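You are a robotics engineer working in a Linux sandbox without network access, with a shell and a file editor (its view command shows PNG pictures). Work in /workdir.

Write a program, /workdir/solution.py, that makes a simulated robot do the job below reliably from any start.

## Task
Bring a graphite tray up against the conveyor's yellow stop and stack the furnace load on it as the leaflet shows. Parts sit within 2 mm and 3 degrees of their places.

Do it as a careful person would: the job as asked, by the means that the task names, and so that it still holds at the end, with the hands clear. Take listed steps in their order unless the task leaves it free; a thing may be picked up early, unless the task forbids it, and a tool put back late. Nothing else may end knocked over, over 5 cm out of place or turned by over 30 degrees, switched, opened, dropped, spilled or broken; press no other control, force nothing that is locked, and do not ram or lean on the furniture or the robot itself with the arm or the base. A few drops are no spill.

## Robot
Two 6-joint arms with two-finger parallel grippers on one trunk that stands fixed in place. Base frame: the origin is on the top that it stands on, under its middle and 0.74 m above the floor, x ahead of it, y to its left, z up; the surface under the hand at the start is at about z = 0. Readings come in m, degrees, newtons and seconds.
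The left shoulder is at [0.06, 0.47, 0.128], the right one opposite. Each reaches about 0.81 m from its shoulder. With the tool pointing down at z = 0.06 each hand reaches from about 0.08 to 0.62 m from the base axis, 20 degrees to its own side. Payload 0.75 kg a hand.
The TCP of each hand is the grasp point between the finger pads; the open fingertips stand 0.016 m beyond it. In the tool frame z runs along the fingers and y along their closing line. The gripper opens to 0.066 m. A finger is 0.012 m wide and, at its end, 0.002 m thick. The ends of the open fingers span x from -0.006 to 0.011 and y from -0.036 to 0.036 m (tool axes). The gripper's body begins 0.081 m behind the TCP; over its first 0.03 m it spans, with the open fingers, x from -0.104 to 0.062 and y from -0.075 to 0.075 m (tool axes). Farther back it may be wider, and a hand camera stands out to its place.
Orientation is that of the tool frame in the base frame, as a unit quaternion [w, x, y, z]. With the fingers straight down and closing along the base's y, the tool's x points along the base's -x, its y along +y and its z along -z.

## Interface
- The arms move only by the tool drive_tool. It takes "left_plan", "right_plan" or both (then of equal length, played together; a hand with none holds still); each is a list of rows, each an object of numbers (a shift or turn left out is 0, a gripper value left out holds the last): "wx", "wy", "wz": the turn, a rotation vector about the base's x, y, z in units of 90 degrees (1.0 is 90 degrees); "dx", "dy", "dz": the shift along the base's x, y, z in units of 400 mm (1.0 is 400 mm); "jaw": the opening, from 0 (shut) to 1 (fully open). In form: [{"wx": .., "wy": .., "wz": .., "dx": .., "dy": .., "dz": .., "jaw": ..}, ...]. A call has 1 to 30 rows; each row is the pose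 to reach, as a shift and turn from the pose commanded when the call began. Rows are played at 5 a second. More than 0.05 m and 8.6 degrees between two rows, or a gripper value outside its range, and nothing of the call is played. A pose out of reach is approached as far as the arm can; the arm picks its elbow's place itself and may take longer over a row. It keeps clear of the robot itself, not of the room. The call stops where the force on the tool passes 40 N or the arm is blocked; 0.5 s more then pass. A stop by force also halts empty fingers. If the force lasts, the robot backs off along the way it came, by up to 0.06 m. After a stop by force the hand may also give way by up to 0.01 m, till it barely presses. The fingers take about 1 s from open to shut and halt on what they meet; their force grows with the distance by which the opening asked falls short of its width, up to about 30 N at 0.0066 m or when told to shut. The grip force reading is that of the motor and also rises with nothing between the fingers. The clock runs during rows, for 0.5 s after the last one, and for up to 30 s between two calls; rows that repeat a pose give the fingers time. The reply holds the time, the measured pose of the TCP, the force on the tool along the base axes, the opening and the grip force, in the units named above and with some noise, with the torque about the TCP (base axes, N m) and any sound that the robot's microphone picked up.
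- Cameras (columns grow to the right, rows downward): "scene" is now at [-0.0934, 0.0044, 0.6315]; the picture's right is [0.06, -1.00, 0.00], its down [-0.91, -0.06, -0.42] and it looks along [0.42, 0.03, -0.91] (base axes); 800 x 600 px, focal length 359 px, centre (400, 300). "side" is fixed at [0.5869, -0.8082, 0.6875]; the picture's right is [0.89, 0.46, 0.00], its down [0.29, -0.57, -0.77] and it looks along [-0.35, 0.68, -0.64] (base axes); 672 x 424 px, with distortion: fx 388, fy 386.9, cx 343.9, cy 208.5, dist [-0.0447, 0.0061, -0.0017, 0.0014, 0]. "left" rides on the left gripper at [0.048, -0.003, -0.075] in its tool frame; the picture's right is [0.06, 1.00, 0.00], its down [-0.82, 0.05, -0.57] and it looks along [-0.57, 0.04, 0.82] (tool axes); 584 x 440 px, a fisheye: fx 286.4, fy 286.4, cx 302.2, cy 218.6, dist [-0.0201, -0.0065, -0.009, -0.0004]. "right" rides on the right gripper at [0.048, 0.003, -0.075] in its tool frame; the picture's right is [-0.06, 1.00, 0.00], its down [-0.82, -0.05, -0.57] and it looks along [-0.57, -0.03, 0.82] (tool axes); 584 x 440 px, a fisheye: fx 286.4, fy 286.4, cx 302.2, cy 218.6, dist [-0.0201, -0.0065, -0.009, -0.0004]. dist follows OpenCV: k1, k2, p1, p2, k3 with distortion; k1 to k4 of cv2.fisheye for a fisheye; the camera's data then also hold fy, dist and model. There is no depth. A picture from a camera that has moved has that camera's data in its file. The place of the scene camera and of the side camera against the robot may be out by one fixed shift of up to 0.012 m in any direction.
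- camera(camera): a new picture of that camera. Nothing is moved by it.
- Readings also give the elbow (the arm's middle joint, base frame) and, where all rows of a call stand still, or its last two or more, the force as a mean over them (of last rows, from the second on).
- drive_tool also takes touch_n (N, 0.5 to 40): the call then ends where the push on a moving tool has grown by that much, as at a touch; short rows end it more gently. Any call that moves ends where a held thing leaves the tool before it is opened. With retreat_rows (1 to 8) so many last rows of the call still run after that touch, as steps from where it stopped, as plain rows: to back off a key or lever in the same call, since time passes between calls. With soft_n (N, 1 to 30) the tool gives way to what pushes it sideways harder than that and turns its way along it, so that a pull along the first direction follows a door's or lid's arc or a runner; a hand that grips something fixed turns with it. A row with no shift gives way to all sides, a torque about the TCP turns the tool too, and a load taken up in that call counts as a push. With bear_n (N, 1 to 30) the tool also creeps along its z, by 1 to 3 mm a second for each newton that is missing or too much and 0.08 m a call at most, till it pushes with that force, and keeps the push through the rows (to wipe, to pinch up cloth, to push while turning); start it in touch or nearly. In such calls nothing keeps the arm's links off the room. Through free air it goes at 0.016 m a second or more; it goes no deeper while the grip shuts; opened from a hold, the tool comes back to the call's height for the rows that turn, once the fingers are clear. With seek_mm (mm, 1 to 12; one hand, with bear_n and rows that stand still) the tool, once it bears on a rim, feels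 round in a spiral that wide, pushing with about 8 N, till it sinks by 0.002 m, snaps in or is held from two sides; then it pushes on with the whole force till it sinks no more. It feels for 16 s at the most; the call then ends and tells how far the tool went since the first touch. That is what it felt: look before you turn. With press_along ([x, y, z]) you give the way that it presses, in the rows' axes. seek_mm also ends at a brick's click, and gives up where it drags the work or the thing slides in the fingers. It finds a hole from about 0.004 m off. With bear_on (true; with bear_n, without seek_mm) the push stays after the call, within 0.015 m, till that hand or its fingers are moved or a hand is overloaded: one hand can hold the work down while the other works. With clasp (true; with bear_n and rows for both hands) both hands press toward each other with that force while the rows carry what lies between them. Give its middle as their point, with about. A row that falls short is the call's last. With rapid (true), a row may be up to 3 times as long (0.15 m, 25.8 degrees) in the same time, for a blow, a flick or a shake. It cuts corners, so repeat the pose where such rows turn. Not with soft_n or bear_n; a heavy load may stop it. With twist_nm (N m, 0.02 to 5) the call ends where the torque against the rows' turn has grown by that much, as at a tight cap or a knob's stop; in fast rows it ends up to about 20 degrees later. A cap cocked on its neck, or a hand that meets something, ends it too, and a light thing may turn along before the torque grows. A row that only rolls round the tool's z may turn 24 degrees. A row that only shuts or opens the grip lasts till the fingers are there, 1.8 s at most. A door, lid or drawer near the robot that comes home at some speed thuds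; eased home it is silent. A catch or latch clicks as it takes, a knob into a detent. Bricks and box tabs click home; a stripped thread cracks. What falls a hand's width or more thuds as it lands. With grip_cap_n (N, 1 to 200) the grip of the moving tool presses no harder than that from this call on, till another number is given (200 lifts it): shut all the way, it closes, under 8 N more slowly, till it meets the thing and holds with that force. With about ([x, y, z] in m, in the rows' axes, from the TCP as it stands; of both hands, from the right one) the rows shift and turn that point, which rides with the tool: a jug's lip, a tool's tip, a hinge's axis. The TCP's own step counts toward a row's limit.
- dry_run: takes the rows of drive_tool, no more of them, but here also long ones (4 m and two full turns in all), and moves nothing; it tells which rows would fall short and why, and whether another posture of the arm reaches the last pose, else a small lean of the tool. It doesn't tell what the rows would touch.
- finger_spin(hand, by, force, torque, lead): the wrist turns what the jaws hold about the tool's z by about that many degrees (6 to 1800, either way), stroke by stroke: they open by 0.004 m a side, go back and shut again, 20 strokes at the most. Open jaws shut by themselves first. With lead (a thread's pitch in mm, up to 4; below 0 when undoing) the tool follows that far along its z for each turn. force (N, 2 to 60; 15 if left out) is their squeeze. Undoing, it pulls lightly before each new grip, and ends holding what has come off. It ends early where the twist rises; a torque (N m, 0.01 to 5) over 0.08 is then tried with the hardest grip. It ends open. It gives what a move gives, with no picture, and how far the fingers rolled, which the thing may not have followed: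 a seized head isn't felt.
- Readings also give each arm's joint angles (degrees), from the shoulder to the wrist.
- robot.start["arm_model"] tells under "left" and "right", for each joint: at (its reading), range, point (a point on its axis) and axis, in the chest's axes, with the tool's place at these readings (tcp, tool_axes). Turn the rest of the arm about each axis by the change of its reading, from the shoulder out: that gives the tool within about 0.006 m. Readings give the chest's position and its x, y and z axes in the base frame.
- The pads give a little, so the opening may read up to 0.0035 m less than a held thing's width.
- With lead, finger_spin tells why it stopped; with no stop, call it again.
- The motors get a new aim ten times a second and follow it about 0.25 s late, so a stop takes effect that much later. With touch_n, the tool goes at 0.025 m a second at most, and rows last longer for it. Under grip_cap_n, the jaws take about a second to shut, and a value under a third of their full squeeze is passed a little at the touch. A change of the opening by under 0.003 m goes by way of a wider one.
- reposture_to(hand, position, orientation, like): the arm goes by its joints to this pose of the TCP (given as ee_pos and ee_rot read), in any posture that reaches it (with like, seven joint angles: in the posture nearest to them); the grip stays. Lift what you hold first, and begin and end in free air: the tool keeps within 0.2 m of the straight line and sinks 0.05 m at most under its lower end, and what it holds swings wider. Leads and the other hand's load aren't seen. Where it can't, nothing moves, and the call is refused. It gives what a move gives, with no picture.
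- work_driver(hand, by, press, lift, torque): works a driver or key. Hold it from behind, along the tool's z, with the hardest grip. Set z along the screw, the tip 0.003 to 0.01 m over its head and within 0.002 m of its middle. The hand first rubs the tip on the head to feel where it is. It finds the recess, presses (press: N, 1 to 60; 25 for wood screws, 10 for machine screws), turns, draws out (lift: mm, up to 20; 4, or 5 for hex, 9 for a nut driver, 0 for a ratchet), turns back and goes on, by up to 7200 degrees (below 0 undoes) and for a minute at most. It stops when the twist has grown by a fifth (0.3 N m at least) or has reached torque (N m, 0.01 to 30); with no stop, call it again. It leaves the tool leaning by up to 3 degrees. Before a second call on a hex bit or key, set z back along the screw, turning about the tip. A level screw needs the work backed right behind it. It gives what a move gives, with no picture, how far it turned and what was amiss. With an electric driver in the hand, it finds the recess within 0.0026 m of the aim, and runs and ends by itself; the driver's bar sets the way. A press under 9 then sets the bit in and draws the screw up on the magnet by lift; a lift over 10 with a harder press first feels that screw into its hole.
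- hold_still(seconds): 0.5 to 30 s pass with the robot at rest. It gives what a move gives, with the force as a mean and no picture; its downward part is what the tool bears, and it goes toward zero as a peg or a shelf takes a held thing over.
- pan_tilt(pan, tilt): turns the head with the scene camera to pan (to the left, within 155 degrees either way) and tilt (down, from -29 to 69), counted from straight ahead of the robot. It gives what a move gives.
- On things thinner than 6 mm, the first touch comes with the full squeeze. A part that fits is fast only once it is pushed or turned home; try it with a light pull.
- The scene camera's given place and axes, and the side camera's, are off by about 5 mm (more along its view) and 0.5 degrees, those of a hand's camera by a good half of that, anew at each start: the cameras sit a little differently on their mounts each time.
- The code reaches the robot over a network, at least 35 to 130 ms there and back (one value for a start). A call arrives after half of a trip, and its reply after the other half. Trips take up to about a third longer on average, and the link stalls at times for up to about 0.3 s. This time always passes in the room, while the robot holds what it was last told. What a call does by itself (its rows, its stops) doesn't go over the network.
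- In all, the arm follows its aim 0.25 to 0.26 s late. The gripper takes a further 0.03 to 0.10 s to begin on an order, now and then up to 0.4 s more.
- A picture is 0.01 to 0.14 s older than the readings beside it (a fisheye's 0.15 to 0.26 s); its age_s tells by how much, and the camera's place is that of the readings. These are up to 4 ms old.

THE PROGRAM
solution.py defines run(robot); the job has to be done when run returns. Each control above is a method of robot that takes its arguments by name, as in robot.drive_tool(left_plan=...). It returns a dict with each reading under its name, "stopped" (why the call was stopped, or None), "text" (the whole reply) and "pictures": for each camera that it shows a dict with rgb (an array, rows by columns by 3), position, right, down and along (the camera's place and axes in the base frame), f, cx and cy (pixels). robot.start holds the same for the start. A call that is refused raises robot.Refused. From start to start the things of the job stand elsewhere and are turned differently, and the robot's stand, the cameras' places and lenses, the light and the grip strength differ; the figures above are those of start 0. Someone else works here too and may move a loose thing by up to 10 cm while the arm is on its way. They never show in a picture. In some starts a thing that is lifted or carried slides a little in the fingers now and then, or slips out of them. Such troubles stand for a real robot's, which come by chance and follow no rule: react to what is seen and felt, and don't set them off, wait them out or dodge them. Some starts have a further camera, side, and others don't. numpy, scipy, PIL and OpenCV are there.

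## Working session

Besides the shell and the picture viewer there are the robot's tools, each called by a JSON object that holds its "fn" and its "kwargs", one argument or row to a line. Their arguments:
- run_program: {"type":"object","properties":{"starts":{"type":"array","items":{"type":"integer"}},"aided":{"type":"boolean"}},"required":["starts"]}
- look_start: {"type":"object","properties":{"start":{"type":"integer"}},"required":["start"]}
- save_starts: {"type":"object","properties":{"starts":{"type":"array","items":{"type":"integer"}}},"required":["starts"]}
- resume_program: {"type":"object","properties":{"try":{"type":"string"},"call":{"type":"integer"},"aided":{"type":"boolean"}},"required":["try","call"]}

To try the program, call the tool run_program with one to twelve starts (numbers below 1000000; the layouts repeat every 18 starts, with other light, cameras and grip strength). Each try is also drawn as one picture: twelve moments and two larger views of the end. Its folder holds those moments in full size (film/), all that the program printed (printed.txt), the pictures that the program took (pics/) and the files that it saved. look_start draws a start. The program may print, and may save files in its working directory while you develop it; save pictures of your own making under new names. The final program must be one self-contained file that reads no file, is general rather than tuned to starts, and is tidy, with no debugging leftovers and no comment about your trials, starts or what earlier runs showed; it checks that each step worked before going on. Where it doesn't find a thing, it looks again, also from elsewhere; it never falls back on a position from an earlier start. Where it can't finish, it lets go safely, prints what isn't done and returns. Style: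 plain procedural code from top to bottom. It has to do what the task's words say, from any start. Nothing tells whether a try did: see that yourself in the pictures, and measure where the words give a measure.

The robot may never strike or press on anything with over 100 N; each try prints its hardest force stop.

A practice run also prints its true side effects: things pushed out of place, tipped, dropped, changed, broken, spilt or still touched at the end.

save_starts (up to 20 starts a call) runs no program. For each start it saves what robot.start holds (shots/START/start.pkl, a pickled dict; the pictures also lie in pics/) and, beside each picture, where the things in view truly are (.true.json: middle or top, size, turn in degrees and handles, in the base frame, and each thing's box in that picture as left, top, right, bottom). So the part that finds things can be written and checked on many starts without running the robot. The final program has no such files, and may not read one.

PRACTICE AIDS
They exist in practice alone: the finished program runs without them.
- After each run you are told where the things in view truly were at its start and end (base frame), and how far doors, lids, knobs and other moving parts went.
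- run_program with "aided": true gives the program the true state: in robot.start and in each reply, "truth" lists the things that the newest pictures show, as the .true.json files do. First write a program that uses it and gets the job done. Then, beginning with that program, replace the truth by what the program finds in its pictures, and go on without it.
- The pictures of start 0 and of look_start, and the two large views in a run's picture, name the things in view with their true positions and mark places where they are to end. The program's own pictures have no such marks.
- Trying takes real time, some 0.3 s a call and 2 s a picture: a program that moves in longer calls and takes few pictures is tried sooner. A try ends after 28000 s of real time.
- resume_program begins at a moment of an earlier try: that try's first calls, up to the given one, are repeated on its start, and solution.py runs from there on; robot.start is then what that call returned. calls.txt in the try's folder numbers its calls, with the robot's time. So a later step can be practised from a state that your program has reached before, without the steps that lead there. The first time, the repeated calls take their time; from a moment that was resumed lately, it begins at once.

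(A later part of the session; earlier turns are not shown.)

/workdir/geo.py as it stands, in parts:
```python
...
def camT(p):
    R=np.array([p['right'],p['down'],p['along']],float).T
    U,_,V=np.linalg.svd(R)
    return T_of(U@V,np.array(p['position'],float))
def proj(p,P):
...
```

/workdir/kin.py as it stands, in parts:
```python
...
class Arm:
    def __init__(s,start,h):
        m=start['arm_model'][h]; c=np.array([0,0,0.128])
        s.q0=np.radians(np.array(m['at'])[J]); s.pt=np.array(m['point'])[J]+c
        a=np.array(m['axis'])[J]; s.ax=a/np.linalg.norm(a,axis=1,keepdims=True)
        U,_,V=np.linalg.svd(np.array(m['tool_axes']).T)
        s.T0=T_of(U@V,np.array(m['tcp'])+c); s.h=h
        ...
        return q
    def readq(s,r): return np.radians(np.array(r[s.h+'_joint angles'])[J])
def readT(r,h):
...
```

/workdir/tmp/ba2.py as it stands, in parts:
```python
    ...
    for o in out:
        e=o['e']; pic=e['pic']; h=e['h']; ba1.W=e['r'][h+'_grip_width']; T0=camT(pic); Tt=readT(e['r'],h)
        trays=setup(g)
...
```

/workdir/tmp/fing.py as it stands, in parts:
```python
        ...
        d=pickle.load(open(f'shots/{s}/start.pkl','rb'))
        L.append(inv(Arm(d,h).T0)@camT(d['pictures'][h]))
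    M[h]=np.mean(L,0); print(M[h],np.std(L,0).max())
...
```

View /workdir/tmp/b.png

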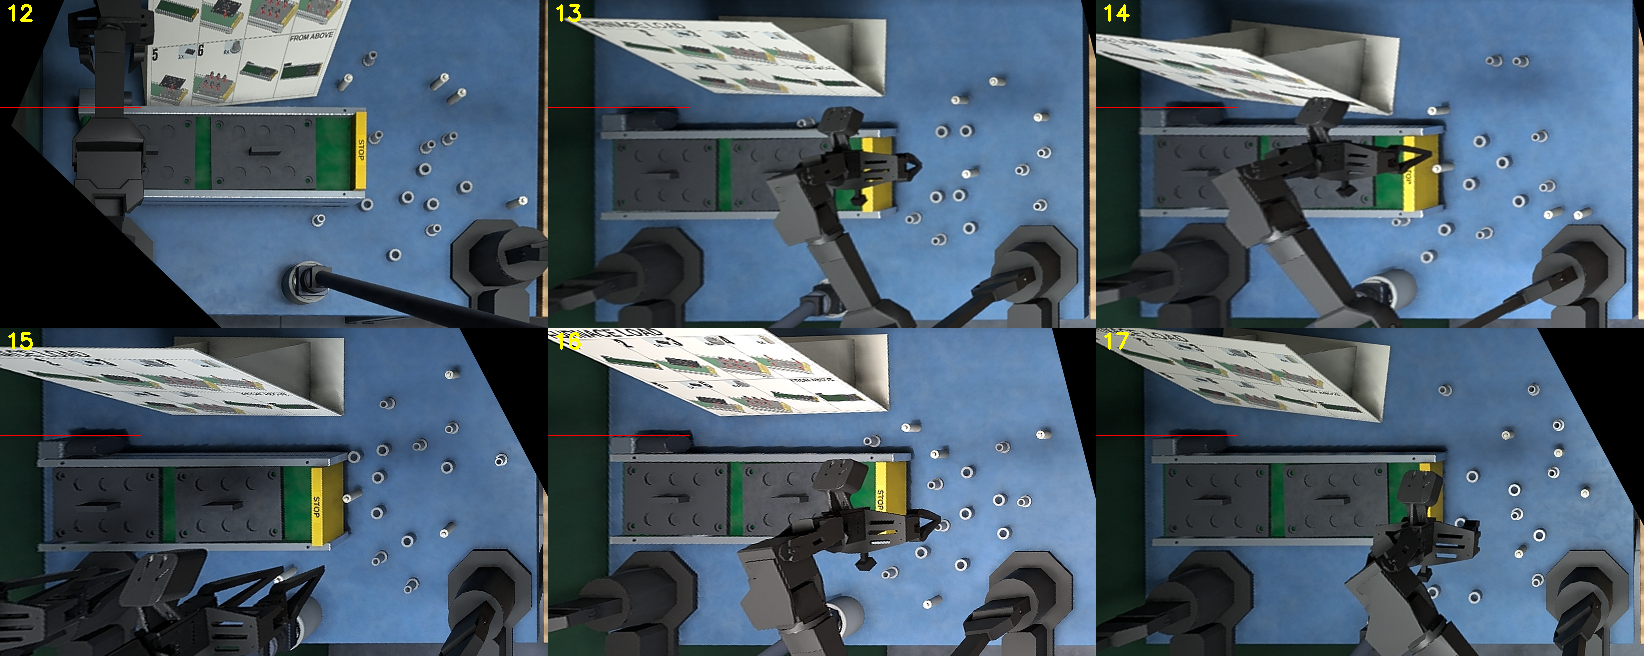

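```bash
mkdir -p /workdir/src; cd /workdir/src; cat > a_base.py <<'EOF'
"""Brings a graphite tray up against the conveyor's stop and stacks the furnace load on it.

The load, as the leaflet shows it: six rings in the tray's pockets, four posts in its corner
seats, the second tray on the posts, and six bushes in that tray's pockets.

Both arms are calibrated against the conveyor from their own pictures. Things are located by
fitting models of their edges to those pictures, and every grip and path is checked against a
model of the room. Lengths are in metres and angles in radians; a pose is a 4 x 4 matrix.
"""
from itertools import product
from types import SimpleNamespace as Record

import cv2
import numpy as np
from numpy.linalg import inv, norm
from scipy.spatial import ConvexHull
from scipy.spatial.transform import Rotation

MM = 0.001
DEG = np.pi / 180

# The conveyor. Origin: on the table under the middle of the stop's inner face; y along the belt.
BELT_TOP, BELT_END = 46 * MM, 637 * MM
RAIL_IN, RAIL_OUT, RAIL_TOP, RAIL_START = 88.7 * MM, 105.8 * MM, 55.3 * MM, -29.4 * MM
STOP_HALF, STOP_BACK, STOP_TOP = 88.1 * MM, -23.7 * MM, 67.4 * MM

# A tray. Origin: the middle of its top face; y along its length.
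TRAY_X, TRAY_Y, TRAY_THICK = 85 * MM, 122.5 * MM, 7 * MM
HANDLE_X, HANDLE_Y, HANDLE_TOP = 6.6 * MM, 34.5 * MM, 19.2 * MM
POCKETS = [(x * MM, y * MM) for y in (58, 0, -58) for x in (48, -48)]
SEATS = [(x * MM, y * MM) for y in (104, -104) for x in (66, -66)]
POCKET_RADIUS, SEAT_RADIUS, HOLE_RADIUS, RECESS = 15.75 * MM, 10.6 * MM, 5.7 * MM, 2.6 * MM

# The parts. Origin: the middle of the bottom face. Steps are (radius, bottom, top); `tips` is
# the height of the fingertips in a grip, and `width` the size that they grip.
SHAPES = {
    "ring": Record(steps=MM * np.array([(15, 0, 14)]), bore=9 * MM, tips=6 * MM, width=30 * MM, count=6),
    "post": Record(steps=MM * np.array([(10, 0, 33), (5, 33, 36)]), bore=0, tips=19 * MM, width=20 * MM, count=4),
    "bush": Record(steps=MM * np.array([(15, 0, 4), (10, 4, 22)]), bore=6 * MM, tips=10 * MM, width=20 * MM, count=6),
}
TALLEST_PART = 41 * MM

# The leaflet, a card that leans back. Origin: the middle of its bottom edge; y along that edge.
CARD_HALF, CARD_TOP, CARD_LEAN = 210 * MM, 262 * MM, 0.55

# The hand and the arm. Joints: swing, shoulder, elbow, forearm roll, wrist pitch, tool roll.
FULL_OPENING, TIP_X, TIP_Z = 66 * MM, 2 * MM, 16 * MM
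JOINT_AXES = (2, 1, 1, 0, 1, 0)
JOINT_LOW = DEG * np.array([-150, -178, 18, -120, 15, -168])
JOINT_HIGH = DEG * np.array([150, -11, 163, 120, 121, 168])
JOINT_SLACK = DEG * np.array([0.2, 0.55, 0.35, 0.15, 0.2, 0.15])
JOINT_LEAD = DEG * np.array([1.0, 1.4, 1.8, 1.5, 1.8, 1.5])

GREY, YELLOW, GREEN, BLUE, UNSEEN = range(5)


# ---------------------------------------------------------------- poses and solids

def frame(position=(0, 0, 0), turn=(0, 0, 0)):
    """The pose (or poses) with this position and rotation vector."""
    position, turn = np.broadcast_arrays(np.asarray(position, float), np.asarray(turn, float))
    pose = np.zeros(position.shape[:-1] + (4, 4))
    pose[..., :3, :3] = Rotation.from_rotvec(turn.reshape(-1, 3).copy()).as_matrix().reshape(turn.shape + (3,))
    pose[..., :3, 3] = position
    pose[..., 3, 3] = 1
    return pose


def twist(six):
    return frame(six[..., :3], six[..., 3:])


def spin(axis, angle):
    return frame(turn=np.multiply.outer(angle, np.eye(3)[axis]))


def turn_of(pose):
    return Rotation.from_matrix(pose[..., :3, :3]).as_rotvec()


def lean_of(pose):
    return np.arccos(np.clip(pose[2, 2], -1, 1))


def carry(pose, points):
    """The points, given in the pose's own frame, in its parent frame."""
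    points = np.asarray(points, float)
    if points.ndim == 1:
        return pose[..., :3, :3] @ points + pose[..., :3, 3]
    return points @ np.swapaxes(pose[..., :3, :3], -1, -2) + pose[..., None, :3, 3]


def raised(pose, height):
    return frame((0, 0, height)) @ pose


def box(x0, x1, y0, y1, z0, z1):
    """A solid is a list of planes, each with its outward normal."""
    return np.array([[-1, 0, 0, x0], [1, 0, 0, -x1], [0, -1, 0, y0], [0, 1, 0, -y1], [0, 0, -1, z0], [0, 0, 1, -z1]], float)


def drum(radius, z0, z1, sides=12):
    a = np.arange(sides) * 2 * np.pi / sides
    return np.vstack([np.c_[np.cos(a), np.sin(a), 0 * a, 0 * a - radius], [0, 0, -1, z0], [0, 0, 1, -z1]])


def hull(points):
    return np.unique(np.round(ConvexHull(points).equations, 7), axis=0)


def placed(pose, solids):
    back = inv(pose)
    return [solid @ back for solid in solids]


def distance(points, solids):
    """A lower bound on each point's distance from the nearest solid; negative inside."""
    flat = np.asarray(points, np.float32).reshape(-1, 3).T
    least = np.full(flat.shape[1], 1, np.float32)
    for solid in solids:
        solid = solid.astype(np.float32)
        least = np.minimum(least, (solid[:, :3] @ flat + solid[:, 3:]).max(0))
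    return least.reshape(np.shape(points)[:-1])


def cast(eye, rays, solids, grow=0.0):
    """For each ray from the eye: how many of its lengths to the first solid, and which that is."""
    depth, which = np.full(len(rays), np.inf), np.full(len(rays), -1)
    for index, solid in enumerate(solids):
        height = (solid[:, :3] @ eye + solid[:, 3] - grow)[:, None]
        rate = solid[:, :3] @ rays.T + 1e-15
        meets = -height / rate
        enter = np.where(rate < 0, meets, 0).max(0)
        first = (enter < np.where(rate > 0, meets, np.inf).min(0)) & (enter < depth)
        depth[first], which[first] = enter[first], index
    return depth, which


def hidden(eye, points, solids, grow=0.0):
    return cast(eye, points - eye, solids, grow)[0] < 1


def grid(*axes):
    return np.stack(np.meshgrid(*axes, indexing="ij"), -1).reshape(-1, len(axes)).astype(float)


def hoop(radius, z, count):
    a = np.arange(count) * 2 * np.pi / count
    return np.c_[radius * np.cos(a), radius * np.sin(a), 0 * a + z]


# ---------------------------------------------------------------- models of the things

def line(a, b, count):
    """An edge is a list of short pieces: start, end, whether it is a dark line, and its weight."""
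    points = np.linspace(a, b, count + 1)
    return np.c_[points[:-1], points[1:], np.zeros(count), np.ones(count)]


def circle(centre, radius, count=40, dark=False):
    points = hoop(radius / np.cos(np.pi / count), 0, count) + centre
    return np.c_[points, np.roll(points, -1, 0), np.full(count, dark), np.ones(count)]


def rectangle(x0, x1, y0, y1, z, counts):
    corners = [(x0, y0, z), (x1, y0, z), (x1, y1, z), (x0, y1, z)]
    return np.vstack([line(corners[i], corners[(i + 1) % 4], counts[i % 2]) for i in range(4)])


def middles(edges):
    return (edges[:, :3] + edges[:, 3:6]) / 2


def weighted(edges, weight):
    return np.c_[edges[:, :7], edges[:, 7] * weight]


def facing(edges, eye):
    """For an anticlockwise outline: the sine of the angle at which its outer wall is seen."""
    outward, view = np.cross(edges[:, 3:6] - edges[:, :3], (0, 0, 1)), eye - middles(edges)
    return (outward * view).sum(1) / norm(outward, axis=1) / norm(view, axis=1)


def wall_angle(edges, eye, height):
    """The angle that the outer wall of this height takes up at the eye."""
    return facing(edges, eye) * height / norm(eye - middles(edges), axis=1)


def conveyor_edges(eye):
    foot = line((TRAY_X, 0, BELT_TOP), (-TRAY_X, 0, BELT_TOP), 50)
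    return np.vstack([rectangle(-RAIL_OUT, -RAIL_IN, RAIL_START, BELT_END, RAIL_TOP, (4, 150)),
                      rectangle(RAIL_IN, RAIL_OUT, RAIL_START, BELT_END, RAIL_TOP, (4, 150)),
                      rectangle(-STOP_HALF, STOP_HALF, STOP_BACK, 0, STOP_TOP, (50, 6)),
                      weighted(foot, facing(foot, eye) > 0.05)])


def conveyor_solids():
    """The stop, the two rails, the belt and the motor."""
    return [box(-STOP_HALF, STOP_HALF, STOP_BACK, 0, 0, STOP_TOP),
            box(-RAIL_OUT, -RAIL_IN, RAIL_START, BELT_END, 0, RAIL_TOP),
            box(RAIL_IN, RAIL_OUT, RAIL_START, BELT_END, 0, RAIL_TOP),
            box(-RAIL_IN, RAIL_IN, 0, BELT_END, 0, BELT_TOP),
            box(RAIL_OUT, 0.16, 0.45, BELT_END, 0, 0.06)]


def tray_edges(eye):
    """A wall too thin to be resolved shows as one dark line, a thicker one as two edges."""
    thin, edges = 0.6 * DEG, []
    for (x, y), radius in [(xy, POCKET_RADIUS) for xy in POCKETS] + [(xy, SEAT_RADIUS) for xy in SEATS]:
        middle = circle((x, y, -RECESS / 2), radius, dark=True)
        wall = -wall_angle(middle, eye, RECESS) / thin
        edges += [weighted(middle, (wall > 0.1) & (wall < 1)),
                  weighted(circle((x, y, 0), radius), (wall >= 1) + 0.3 * (wall < -0.1)),
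                  weighted(circle((x, y, -RECESS), radius), wall >= 1)]
    for x, y in SEATS:
        if norm(eye[:2] - (x, y)) < eye[2]:
            top = circle((x, y, -RECESS), HOLE_RADIUS, 24)
            edges += [weighted(top, facing(top, eye) > 0.15),
                      weighted(circle((x, y, -TRAY_THICK), HOLE_RADIUS, 24), facing(top, eye) < -0.2)]
    for side in (-1, 1):
        top, foot = (line((side * 0.08, side * TRAY_Y, z), (-side * 0.08, side * TRAY_Y, z), 50) for z in (0, -TRAY_THICK))
        wall = wall_angle(top, eye, TRAY_THICK) / thin
        edges += [weighted(top, (wall < 0) | (wall > 1)), weighted(foot, wall > 1)]
    top, foot = (rectangle(-HANDLE_X, HANDLE_X, -HANDLE_Y, HANDLE_Y, z, (4, 20)) for z in (HANDLE_TOP, 0))
    seen = facing(top, eye)
    return np.vstack(edges + [weighted(top, (seen > 0.1) + 0.3 * (seen < 0)), weighted(foot, seen > 0.1)])


def tray_solids():
    return [box(-TRAY_X, TRAY_X, -TRAY_Y, TRAY_Y, -TRAY_THICK, -RECESS),
            box(-HANDLE_X, HANDLE_X, -HANDLE_Y, HANDLE_Y, 0, HANDLE_TOP)]


def part_edges(kind, eye):
    shape, edges = SHAPES[kind], []
    for radius, bottom, top in shape.steps:
        edges += [circle((0, 0, z), radius, int(radius / 0.35 / MM)) for z in (bottom, top)]
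        if norm(eye[:2]) > radius:
            for side in (-1, 1):
                a = np.arctan2(eye[1], eye[0]) + side * np.arccos(radius / norm(eye[:2]))
                x, y = radius * np.cos(a), radius * np.sin(a)
                edges.append(line((x, y, bottom), (x, y, top), int((top - bottom) / 2 / MM)))
    if shape.bore:
        edges.append(circle((0, 0, shape.steps[-1, 2]), shape.bore, int(shape.bore / 0.35 / MM)))
    edges = np.vstack(edges)
    return edges[~hidden(eye, middles(edges), [drum(*step, 32) for step in shape.steps], -0.15 * MM)]


def part_solids(kind):
    pin = [drum(3 * MM, 0, TALLEST_PART, 6)] if kind == "post" else []
    return [drum(*step) for step in SHAPES[kind].steps] + pin


def card_solid():
    return hull([(x, y, z) for x, z in ((0, 0), (CARD_LEAN * CARD_TOP, CARD_TOP), (0.2, 0)) for y in (-CARD_HALF, CARD_HALF)])


def finger_corners(opening, side, back):
    """The four corners of a finger's section, this far back from its tip."""
    front, rear = 5.8 * MM + 0.19 * back, -2.4 * MM - 0.36 * back
    inner, outer = opening / 2 + 0.1 * back, opening / 2 + 2 * MM + 0.43 * back
    return np.array([(x, side * y, TIP_Z - back) for x in (front, rear) for y in (inner, outer)])


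def knuckle_corners(opening, side):
    outline = ((-28, -55), (-24, -40), (18, -38), (25, -41), (28, -49), (25, -57), (17, -80), (-20, -85))
    return np.array([(x * MM, side * (opening / 2 + y * MM), z * MM) for x, z in outline for y in (6, 28)])


def finger_edges(opening):
    edges = []
    for side in (-1, 1):
        tip, root = finger_corners(opening, side, 0), finger_corners(opening, side, 25 * MM)
        edges += [line(tip[0], tip[2], 8), line(tip[1], root[1], 16), line(tip[2], root[2], 16)]
    return np.vstack(edges)


def finger_solids(opening):
    fingers = [np.vstack([finger_corners(opening, side, back) for back in (0, 56 * MM)]) for side in (-1, 1)]
    knuckles = [knuckle_corners(opening, side) for side in (-1, 1)]
    return [hull(points) for points in fingers + knuckles] + [box(-0.104, 0.02, -0.075, 0.075, -0.12, -0.075)]


def hand_points(opening):
    """Points all over the fingers, the camera, the gripper's body and the wrist."""
    fingers = [finger_corners(opening, side, back) for side in (-1, 1) for back in np.arange(0, 56, 5) * MM]
    knuckles = [knuckle_corners(opening, side) for side in (-1, 1)]
    camera = grid((0.033, 0.064), (-0.016, 0.016), (-0.09, -0.062))
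    under = grid(np.linspace(-0.104, 0.062, 11), np.linspace(-0.075, 0.075, 10), [-0.081])
    upper = grid((-0.11, -0.02, 0.062), (-0.075, 0, 0.075), [-0.14])
    return np.vstack(fingers + knuckles + [camera, under, upper, hoop(0.05, -0.19, 8), hoop(0.05, -0.24, 8)])


def thing_points(kind):
    if kind == "tray":
        return middles(rectangle(-TRAY_X, TRAY_X, -TRAY_Y, TRAY_Y, -TRAY_THICK, (12, 16)))
    return np.vstack([hoop(radius, z, 12) for radius, bottom, top in SHAPES[kind].steps for z in (bottom, top)])


def thing_solids(thing):
    return placed(thing.pose, tray_solids() if thing.kind == "tray" else part_solids(thing.kind))


def room_solids(w):
    """What stands fixed: the conveyor first, then the leaflet and the robot's own post and feet."""
    return placed(w.conveyor, conveyor_solids()) + placed(w.card, [card_solid()]) + w.robot_solids


def obstacles(w, but=None):
    things = [thing for thing in w.trays + w.parts if thing is not but and not thing.held]
    return room_solids(w) + [solid for thing in things for solid in thing_solids(thing)] + w.reserved


EOF
cat > b_arm.py <<'EOF'
# ---------------------------------------------------------------- the arms

def read_pose(reading, name):
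    w, x, y, z = reading[name + "_ee_rot"]
    return frame(reading[name + "_ee_pos"], Rotation.from_quat([x, y, z, w]).as_rotvec())


def camera_pose(data):
    axes = Rotation.from_matrix(np.array([data["right"], data["down"], data["along"]], float).T)
    return frame(data["position"], axes.as_rotvec())


def new_arm(start, name, index):
    """`offsets`, `base` and `mount` are what calibration finds; `aim` is the pose last commanded."""
    model = start["arm_model"][name]
    shoulder, elbow, wrist, tcp = np.array([model["point"][i] for i in (1, 3, 5)] + [model["tcp"]])
    arm = Record(name=name, index=index, shoulder=shoulder + start["chest position"],
                 links=(0, norm(elbow - shoulder), norm(wrist - elbow), 0, norm(tcp - wrist), 0),
                 offsets=np.zeros(6), base=np.eye(4), slack=np.zeros(6), bias=np.zeros(6),
                 aim=read_pose(start, name), adrift=True, parked=False, holds=None, grip=None)
    arm.mount = inv(arm.aim) @ camera_pose(start["pictures"][name])
    take_reading(arm, start)
    return arm


def chain(arm, joints):
    """The frames of the six joints and of the tool, on the arm as it is drawn."""
    pose, frames = frame(arm.shoulder), []
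    for i, axis in enumerate(JOINT_AXES):
        frames.append(pose @ spin(axis, joints[..., i]))
        pose = frames[-1] @ frame((arm.links[i], 0, 0))
    return frames + [pose @ spin(1, 90 * DEG)]


def unchain(arm, pose):
    """The joint angles for a pose of the drawn arm; the elbow comes out straight if it is too far."""
    _, upper, fore, _, hand, _ = arm.links
    x, y, z = np.moveaxis(carry(pose, (0, 0, -hand)) - arm.shoulder, -1, 0)
    bend = np.arccos(np.clip((x * x + y * y + z * z - upper ** 2 - fore ** 2) / (2 * upper * fore), -1, 1))
    swing = np.arctan2(y, x)
    pitch = -np.arctan2(z, np.hypot(x, y)) - np.arctan2(fore * np.sin(bend), upper + fore * np.cos(bend))
    rest = spin(1, -pitch - bend) @ spin(2, -swing) @ pose @ spin(1, -90 * DEG)
    return np.stack([swing, pitch, bend, np.arctan2(rest[..., 1, 0], -rest[..., 2, 0]),
                     np.arccos(np.clip(rest[..., 0, 0], -1, 1)), np.arctan2(rest[..., 0, 1], rest[..., 0, 2])], -1)


def tool_at(arm, joints=None):
    """Where the tool truly is at these joint readings (by default the present ones)."""
    return arm.base @ chain(arm, (arm.joints if joints is None else joints) + arm.offsets)[-1]


def joints_for(arm, pose):
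    return unchain(arm, inv(arm.base) @ pose) - arm.offsets


def strain(joints):
    """A cost for an awkward posture; infinite beyond the joints' limits."""
    cost = np.maximum(0, 45 * DEG - joints[..., 2]) / (8 * DEG) + np.abs(joints[..., 5]) / (70 * DEG)
    return np.where(((joints > JOINT_LOW) & (joints < JOINT_HIGH)).all(-1), cost, np.inf)


def pointing(heading, tilt, roll=0.0):
    """The tool pointing down with its camera behind it, tilted toward the heading and rolled."""
    return spin(2, heading) @ spin(1, np.pi - tilt) @ spin(0, roll)


def heading_to(arm, point):
    return np.arctan2(point[1] - arm.shoulder[1], point[0] - arm.shoulder[0])


def take_reading(arm, reading):
    arm.reading = reading
    arm.joints = unchain(arm, read_pose(reading, arm.name))
    arm.opening = reading[arm.name + "_grip_width"]
    if arm.holds:
        arm.holds.pose = tool_at(arm) @ arm.grip


def drive(w, arm, path, opening=None):
    """Plays rows of joint angles. Each joint is led by its friction's slack in the way that it turns."""
    commands, last = [], arm.joints if len(path) == 1 else path[0]
    for joints in path:
        arm.slack = np.where(np.abs(joints - last) > 1e-5, np.sign(joints - last) * JOINT_SLACK, arm.slack)
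        commands.append(joints + arm.slack + arm.bias)
        last = joints
    return command(w, arm, chain(arm, np.array(commands))[-1], opening)


def command(w, arm, poses, opening=None):
    """Sends poses of the drawn arm, in calls that keep to the limits. False if a call was stopped."""
    steps, last = [], arm.aim
    for pose in poses:
        shift, turn = pose[:3, 3] - last[:3, 3], turn_of(pose @ inv(last))
        count = int(max(norm(shift) / 0.048, norm(turn) / (8.3 * DEG))) + 1
        steps += [frame(last[:3, 3] + share * shift, share * turn) @ frame(turn=turn_of(last))
                  for share in np.arange(1, count + 1) / count]
        last = pose
    while steps:
        rows, start = [], arm.aim
        while steps and len(rows) < 30 and norm(turn_of(arm.aim @ inv(start))) < 160 * DEG:
            arm.aim = steps.pop(0)
            values = np.r_[(arm.aim[:3, 3] - start[:3, 3]) / 0.4, turn_of(arm.aim @ inv(start)) / (90 * DEG)]
            rows.append(dict(zip(("dx", "dy", "dz", "wx", "wy", "wz"), values.tolist())))
            if opening is not None:
                rows[-1]["jaw"] = float(min(1, opening / FULL_OPENING))
        take_reading(arm, w.robot.drive_tool(**{arm.name + "_plan": rows}))
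        arm.parked = False
        if arm.reading["stopped"]:
            print(f"{arm.name} arm stopped: {arm.reading['stopped']}")
            arm.aim, arm.adrift = read_pose(arm.reading, arm.name), True
            return False
    return True


def set_jaws(w, arm, opening):
    command(w, arm, [arm.aim], opening)


def relax(w, arm):
    """Takes the push off whatever the hand bears on, without moving it."""
    arm.slack = np.zeros(6)
    command(w, arm, chain(arm, (arm.joints + arm.bias)[None])[-1])


def take_up_aim(w, arm):
    """Commands an absolute pose in free air, so that later shifts start from a known one."""
    arm.aim = read_pose(arm.reading, arm.name)
    x, y, z, real = Rotation.from_matrix(arm.aim[:3, :3]).as_quat().tolist()
    try:
        take_reading(arm, w.robot.reposture_to(hand=arm.name, position=arm.aim[:3, 3].tolist(), orientation=[real, x, y, z],
                                               like=[float(a) for a in arm.reading[arm.name + "_joint angles"]]))
    except w.robot.Refused:
        pass
    arm.adrift = False


def eased(count):
    share = np.arange(count + 1) / count
    return (share - np.sin(2 * np.pi * share) / (4 * np.pi))[:, None]


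def sweep(arm, start, goal):
    """Rows that turn all joints evenly from start to goal."""
    poses = tool_at(arm, np.linspace(start, goal, 6))
    length = norm(np.diff(poses[:, :3, 3], axis=0), axis=1).sum()
    turn = norm(turn_of(poses[1:] @ inv(poses[:-1])), axis=1).sum()
    return start + eased(int(max(length / 0.026, turn / (5.3 * DEG))) + 2) * (goal - start)


def straight(arm, start, goal, stride=8 * MM):
    """Rows that take the tool along a straight line between two poses."""
    move = inv(start) @ goal
    share = eased(int(max(norm(move[:3, 3]) / stride, norm(turn_of(move)) / (4 * DEG))) + 2)
    return joints_for(arm, start @ frame(share * move[:3, 3], share * turn_of(move)))


def moving_points(arm, opening):
    held = [carry(arm.grip, thing_points(arm.holds.kind))] if arm.holds else []
    return np.vstack([hand_points(opening)] + held)


def clearance(poses, points, solids):
    return distance(carry(poses, points), solids).min(-1)


def loose_parts_layer():
    """Keeps the hands above the height at which parts may stand unseen."""
    return box(-1, 1, -1, 1, -1, TALLEST_PART)


def lifted_to(arm, joints, height, inward):
    pose = tool_at(arm, joints)
    away = np.array([np.cos(joints[0]), np.sin(joints[0]), 0])
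    pose = frame((0, 0, max(0, height - pose[2, 3])) - min(inward, max(0, norm(pose[:2, 3] - arm.shoulder[:2]) - 0.25)) * away) @ pose
    return np.clip(joints_for(arm, pose), JOINT_LOW, JOINT_HIGH)


def travel(w, arm, goal, opening=None):
    """Goes to these joint angles by the lowest way that keeps clear of everything."""
    for other in w.arms:
        if other is not arm and not other.parked and not arm.parked is None:
            park(w, other)
    if arm.adrift and tool_at(arm)[2, 3] > 0.1 and not arm.holds:
        take_up_aim(w, arm)
    points, solids = moving_points(arm, max(arm.opening, opening or 0)), obstacles(w) + [loose_parts_layer()]
    wanted = min(18 * MM, clearance(tool_at(arm, np.array([arm.joints, goal])), points, solids).min() - 2 * MM)
    best, way = -np.inf, None
    for inward, height in product((0, 0.06, 0.15), (0, 0.11, 0.135, 0.16, 0.2, 0.25)):
        stations = [arm.joints, lifted_to(arm, arm.joints, height, inward), lifted_to(arm, goal, height, inward), goal]
        legs = [(a, b) for a, b in zip(stations, stations[1:]) if np.abs(a - b).max() > 1e-4]
        path = np.vstack([sweep(arm, a, b)[1:] for a, b in legs] + [goal])
        room = clearance(tool_at(arm, np.vstack([path, (path[1:] + path[:-1]) / 2])), points, solids).min()
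        if room > best:
            best, way = room, path
        if room >= wanted:
            break
    if best < min(0, wanted):
        raise RuntimeError(f"the {arm.name} arm has no clear way")
    return drive(w, arm, np.vstack([arm.joints, way]), opening)


def park(w, arm):
    """Draws the arm back over its own side of the table."""
    spot = (arm.shoulder[0] + 0.22, arm.shoulder[1], 0.24)
    arm.parked = None
    travel(w, arm, joints_for(arm, frame(spot) @ pointing(0.0, 0.0)), None if arm.holds else FULL_OPENING)
    arm.parked = True


def lead_in(arm, goal, direction):
    """Joint offsets from which to come in along a direction, so that every joint is still turning
    as it arrives and stops where its friction always leaves it, while the tool hardly swerves."""
    pose = tool_at(arm, goal)
    rates = (tool_at(arm, goal + 1e-4 * np.eye(6))[:, :3, 3] - pose[:3, 3]) / 1e-4
    natural = joints_for(arm, frame(-5 * MM * np.asarray(direction)) @ pose) - goal
    leads = np.array(list(product((-1, 1), [0], *[(-1, 1)] * 4))) * JOINT_LEAD
    leads[:, 1] = np.minimum(-JOINT_LEAD[1], (14 * MM - leads @ rates[:, 2]) / rates[1, 2])
    leads[:, 1] = np.maximum(leads[:, 1], -3.5 * DEG)
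    shift = leads @ rates
    swerve = norm(shift[:, :2], axis=1) / np.maximum(shift[:, 2], 1e-4)
    against = (np.sign(leads) != np.sign(natural)) @ np.abs(natural) / (0.5 * DEG)
    return leads[np.argmin(swerve + against * (norm(direction) > 0))]


def settle(w, arm, pose, tolerance, tries, onward=(0, 0, 0)):
    """Brings the tool to the pose from just above, and learns the joints' bias from each miss."""
    goal = joints_for(arm, pose)
    lead = lead_in(arm, goal, onward)
    for attempt in range(tries):
        shares = np.array([1, 1, 0.7, 0.45, 0.27, 0.14, 0.06, 0.02, 0, 0])[:, None]
        if not drive(w, arm, np.vstack([arm.joints, goal + shares * lead])):
            return False
        miss = tool_at(arm)[:3, 3] - pose[:3, 3]
        arm.bias += (goal - arm.joints) * (0.9 if norm(miss[:2]) > 1.2 * MM or abs(miss[2]) > 4 * MM else 0.5)
        if norm(miss[:2]) < tolerance and abs(miss[2]) < 3 * MM:
            return True
    return False


EOF
```

```text
(no output)
```

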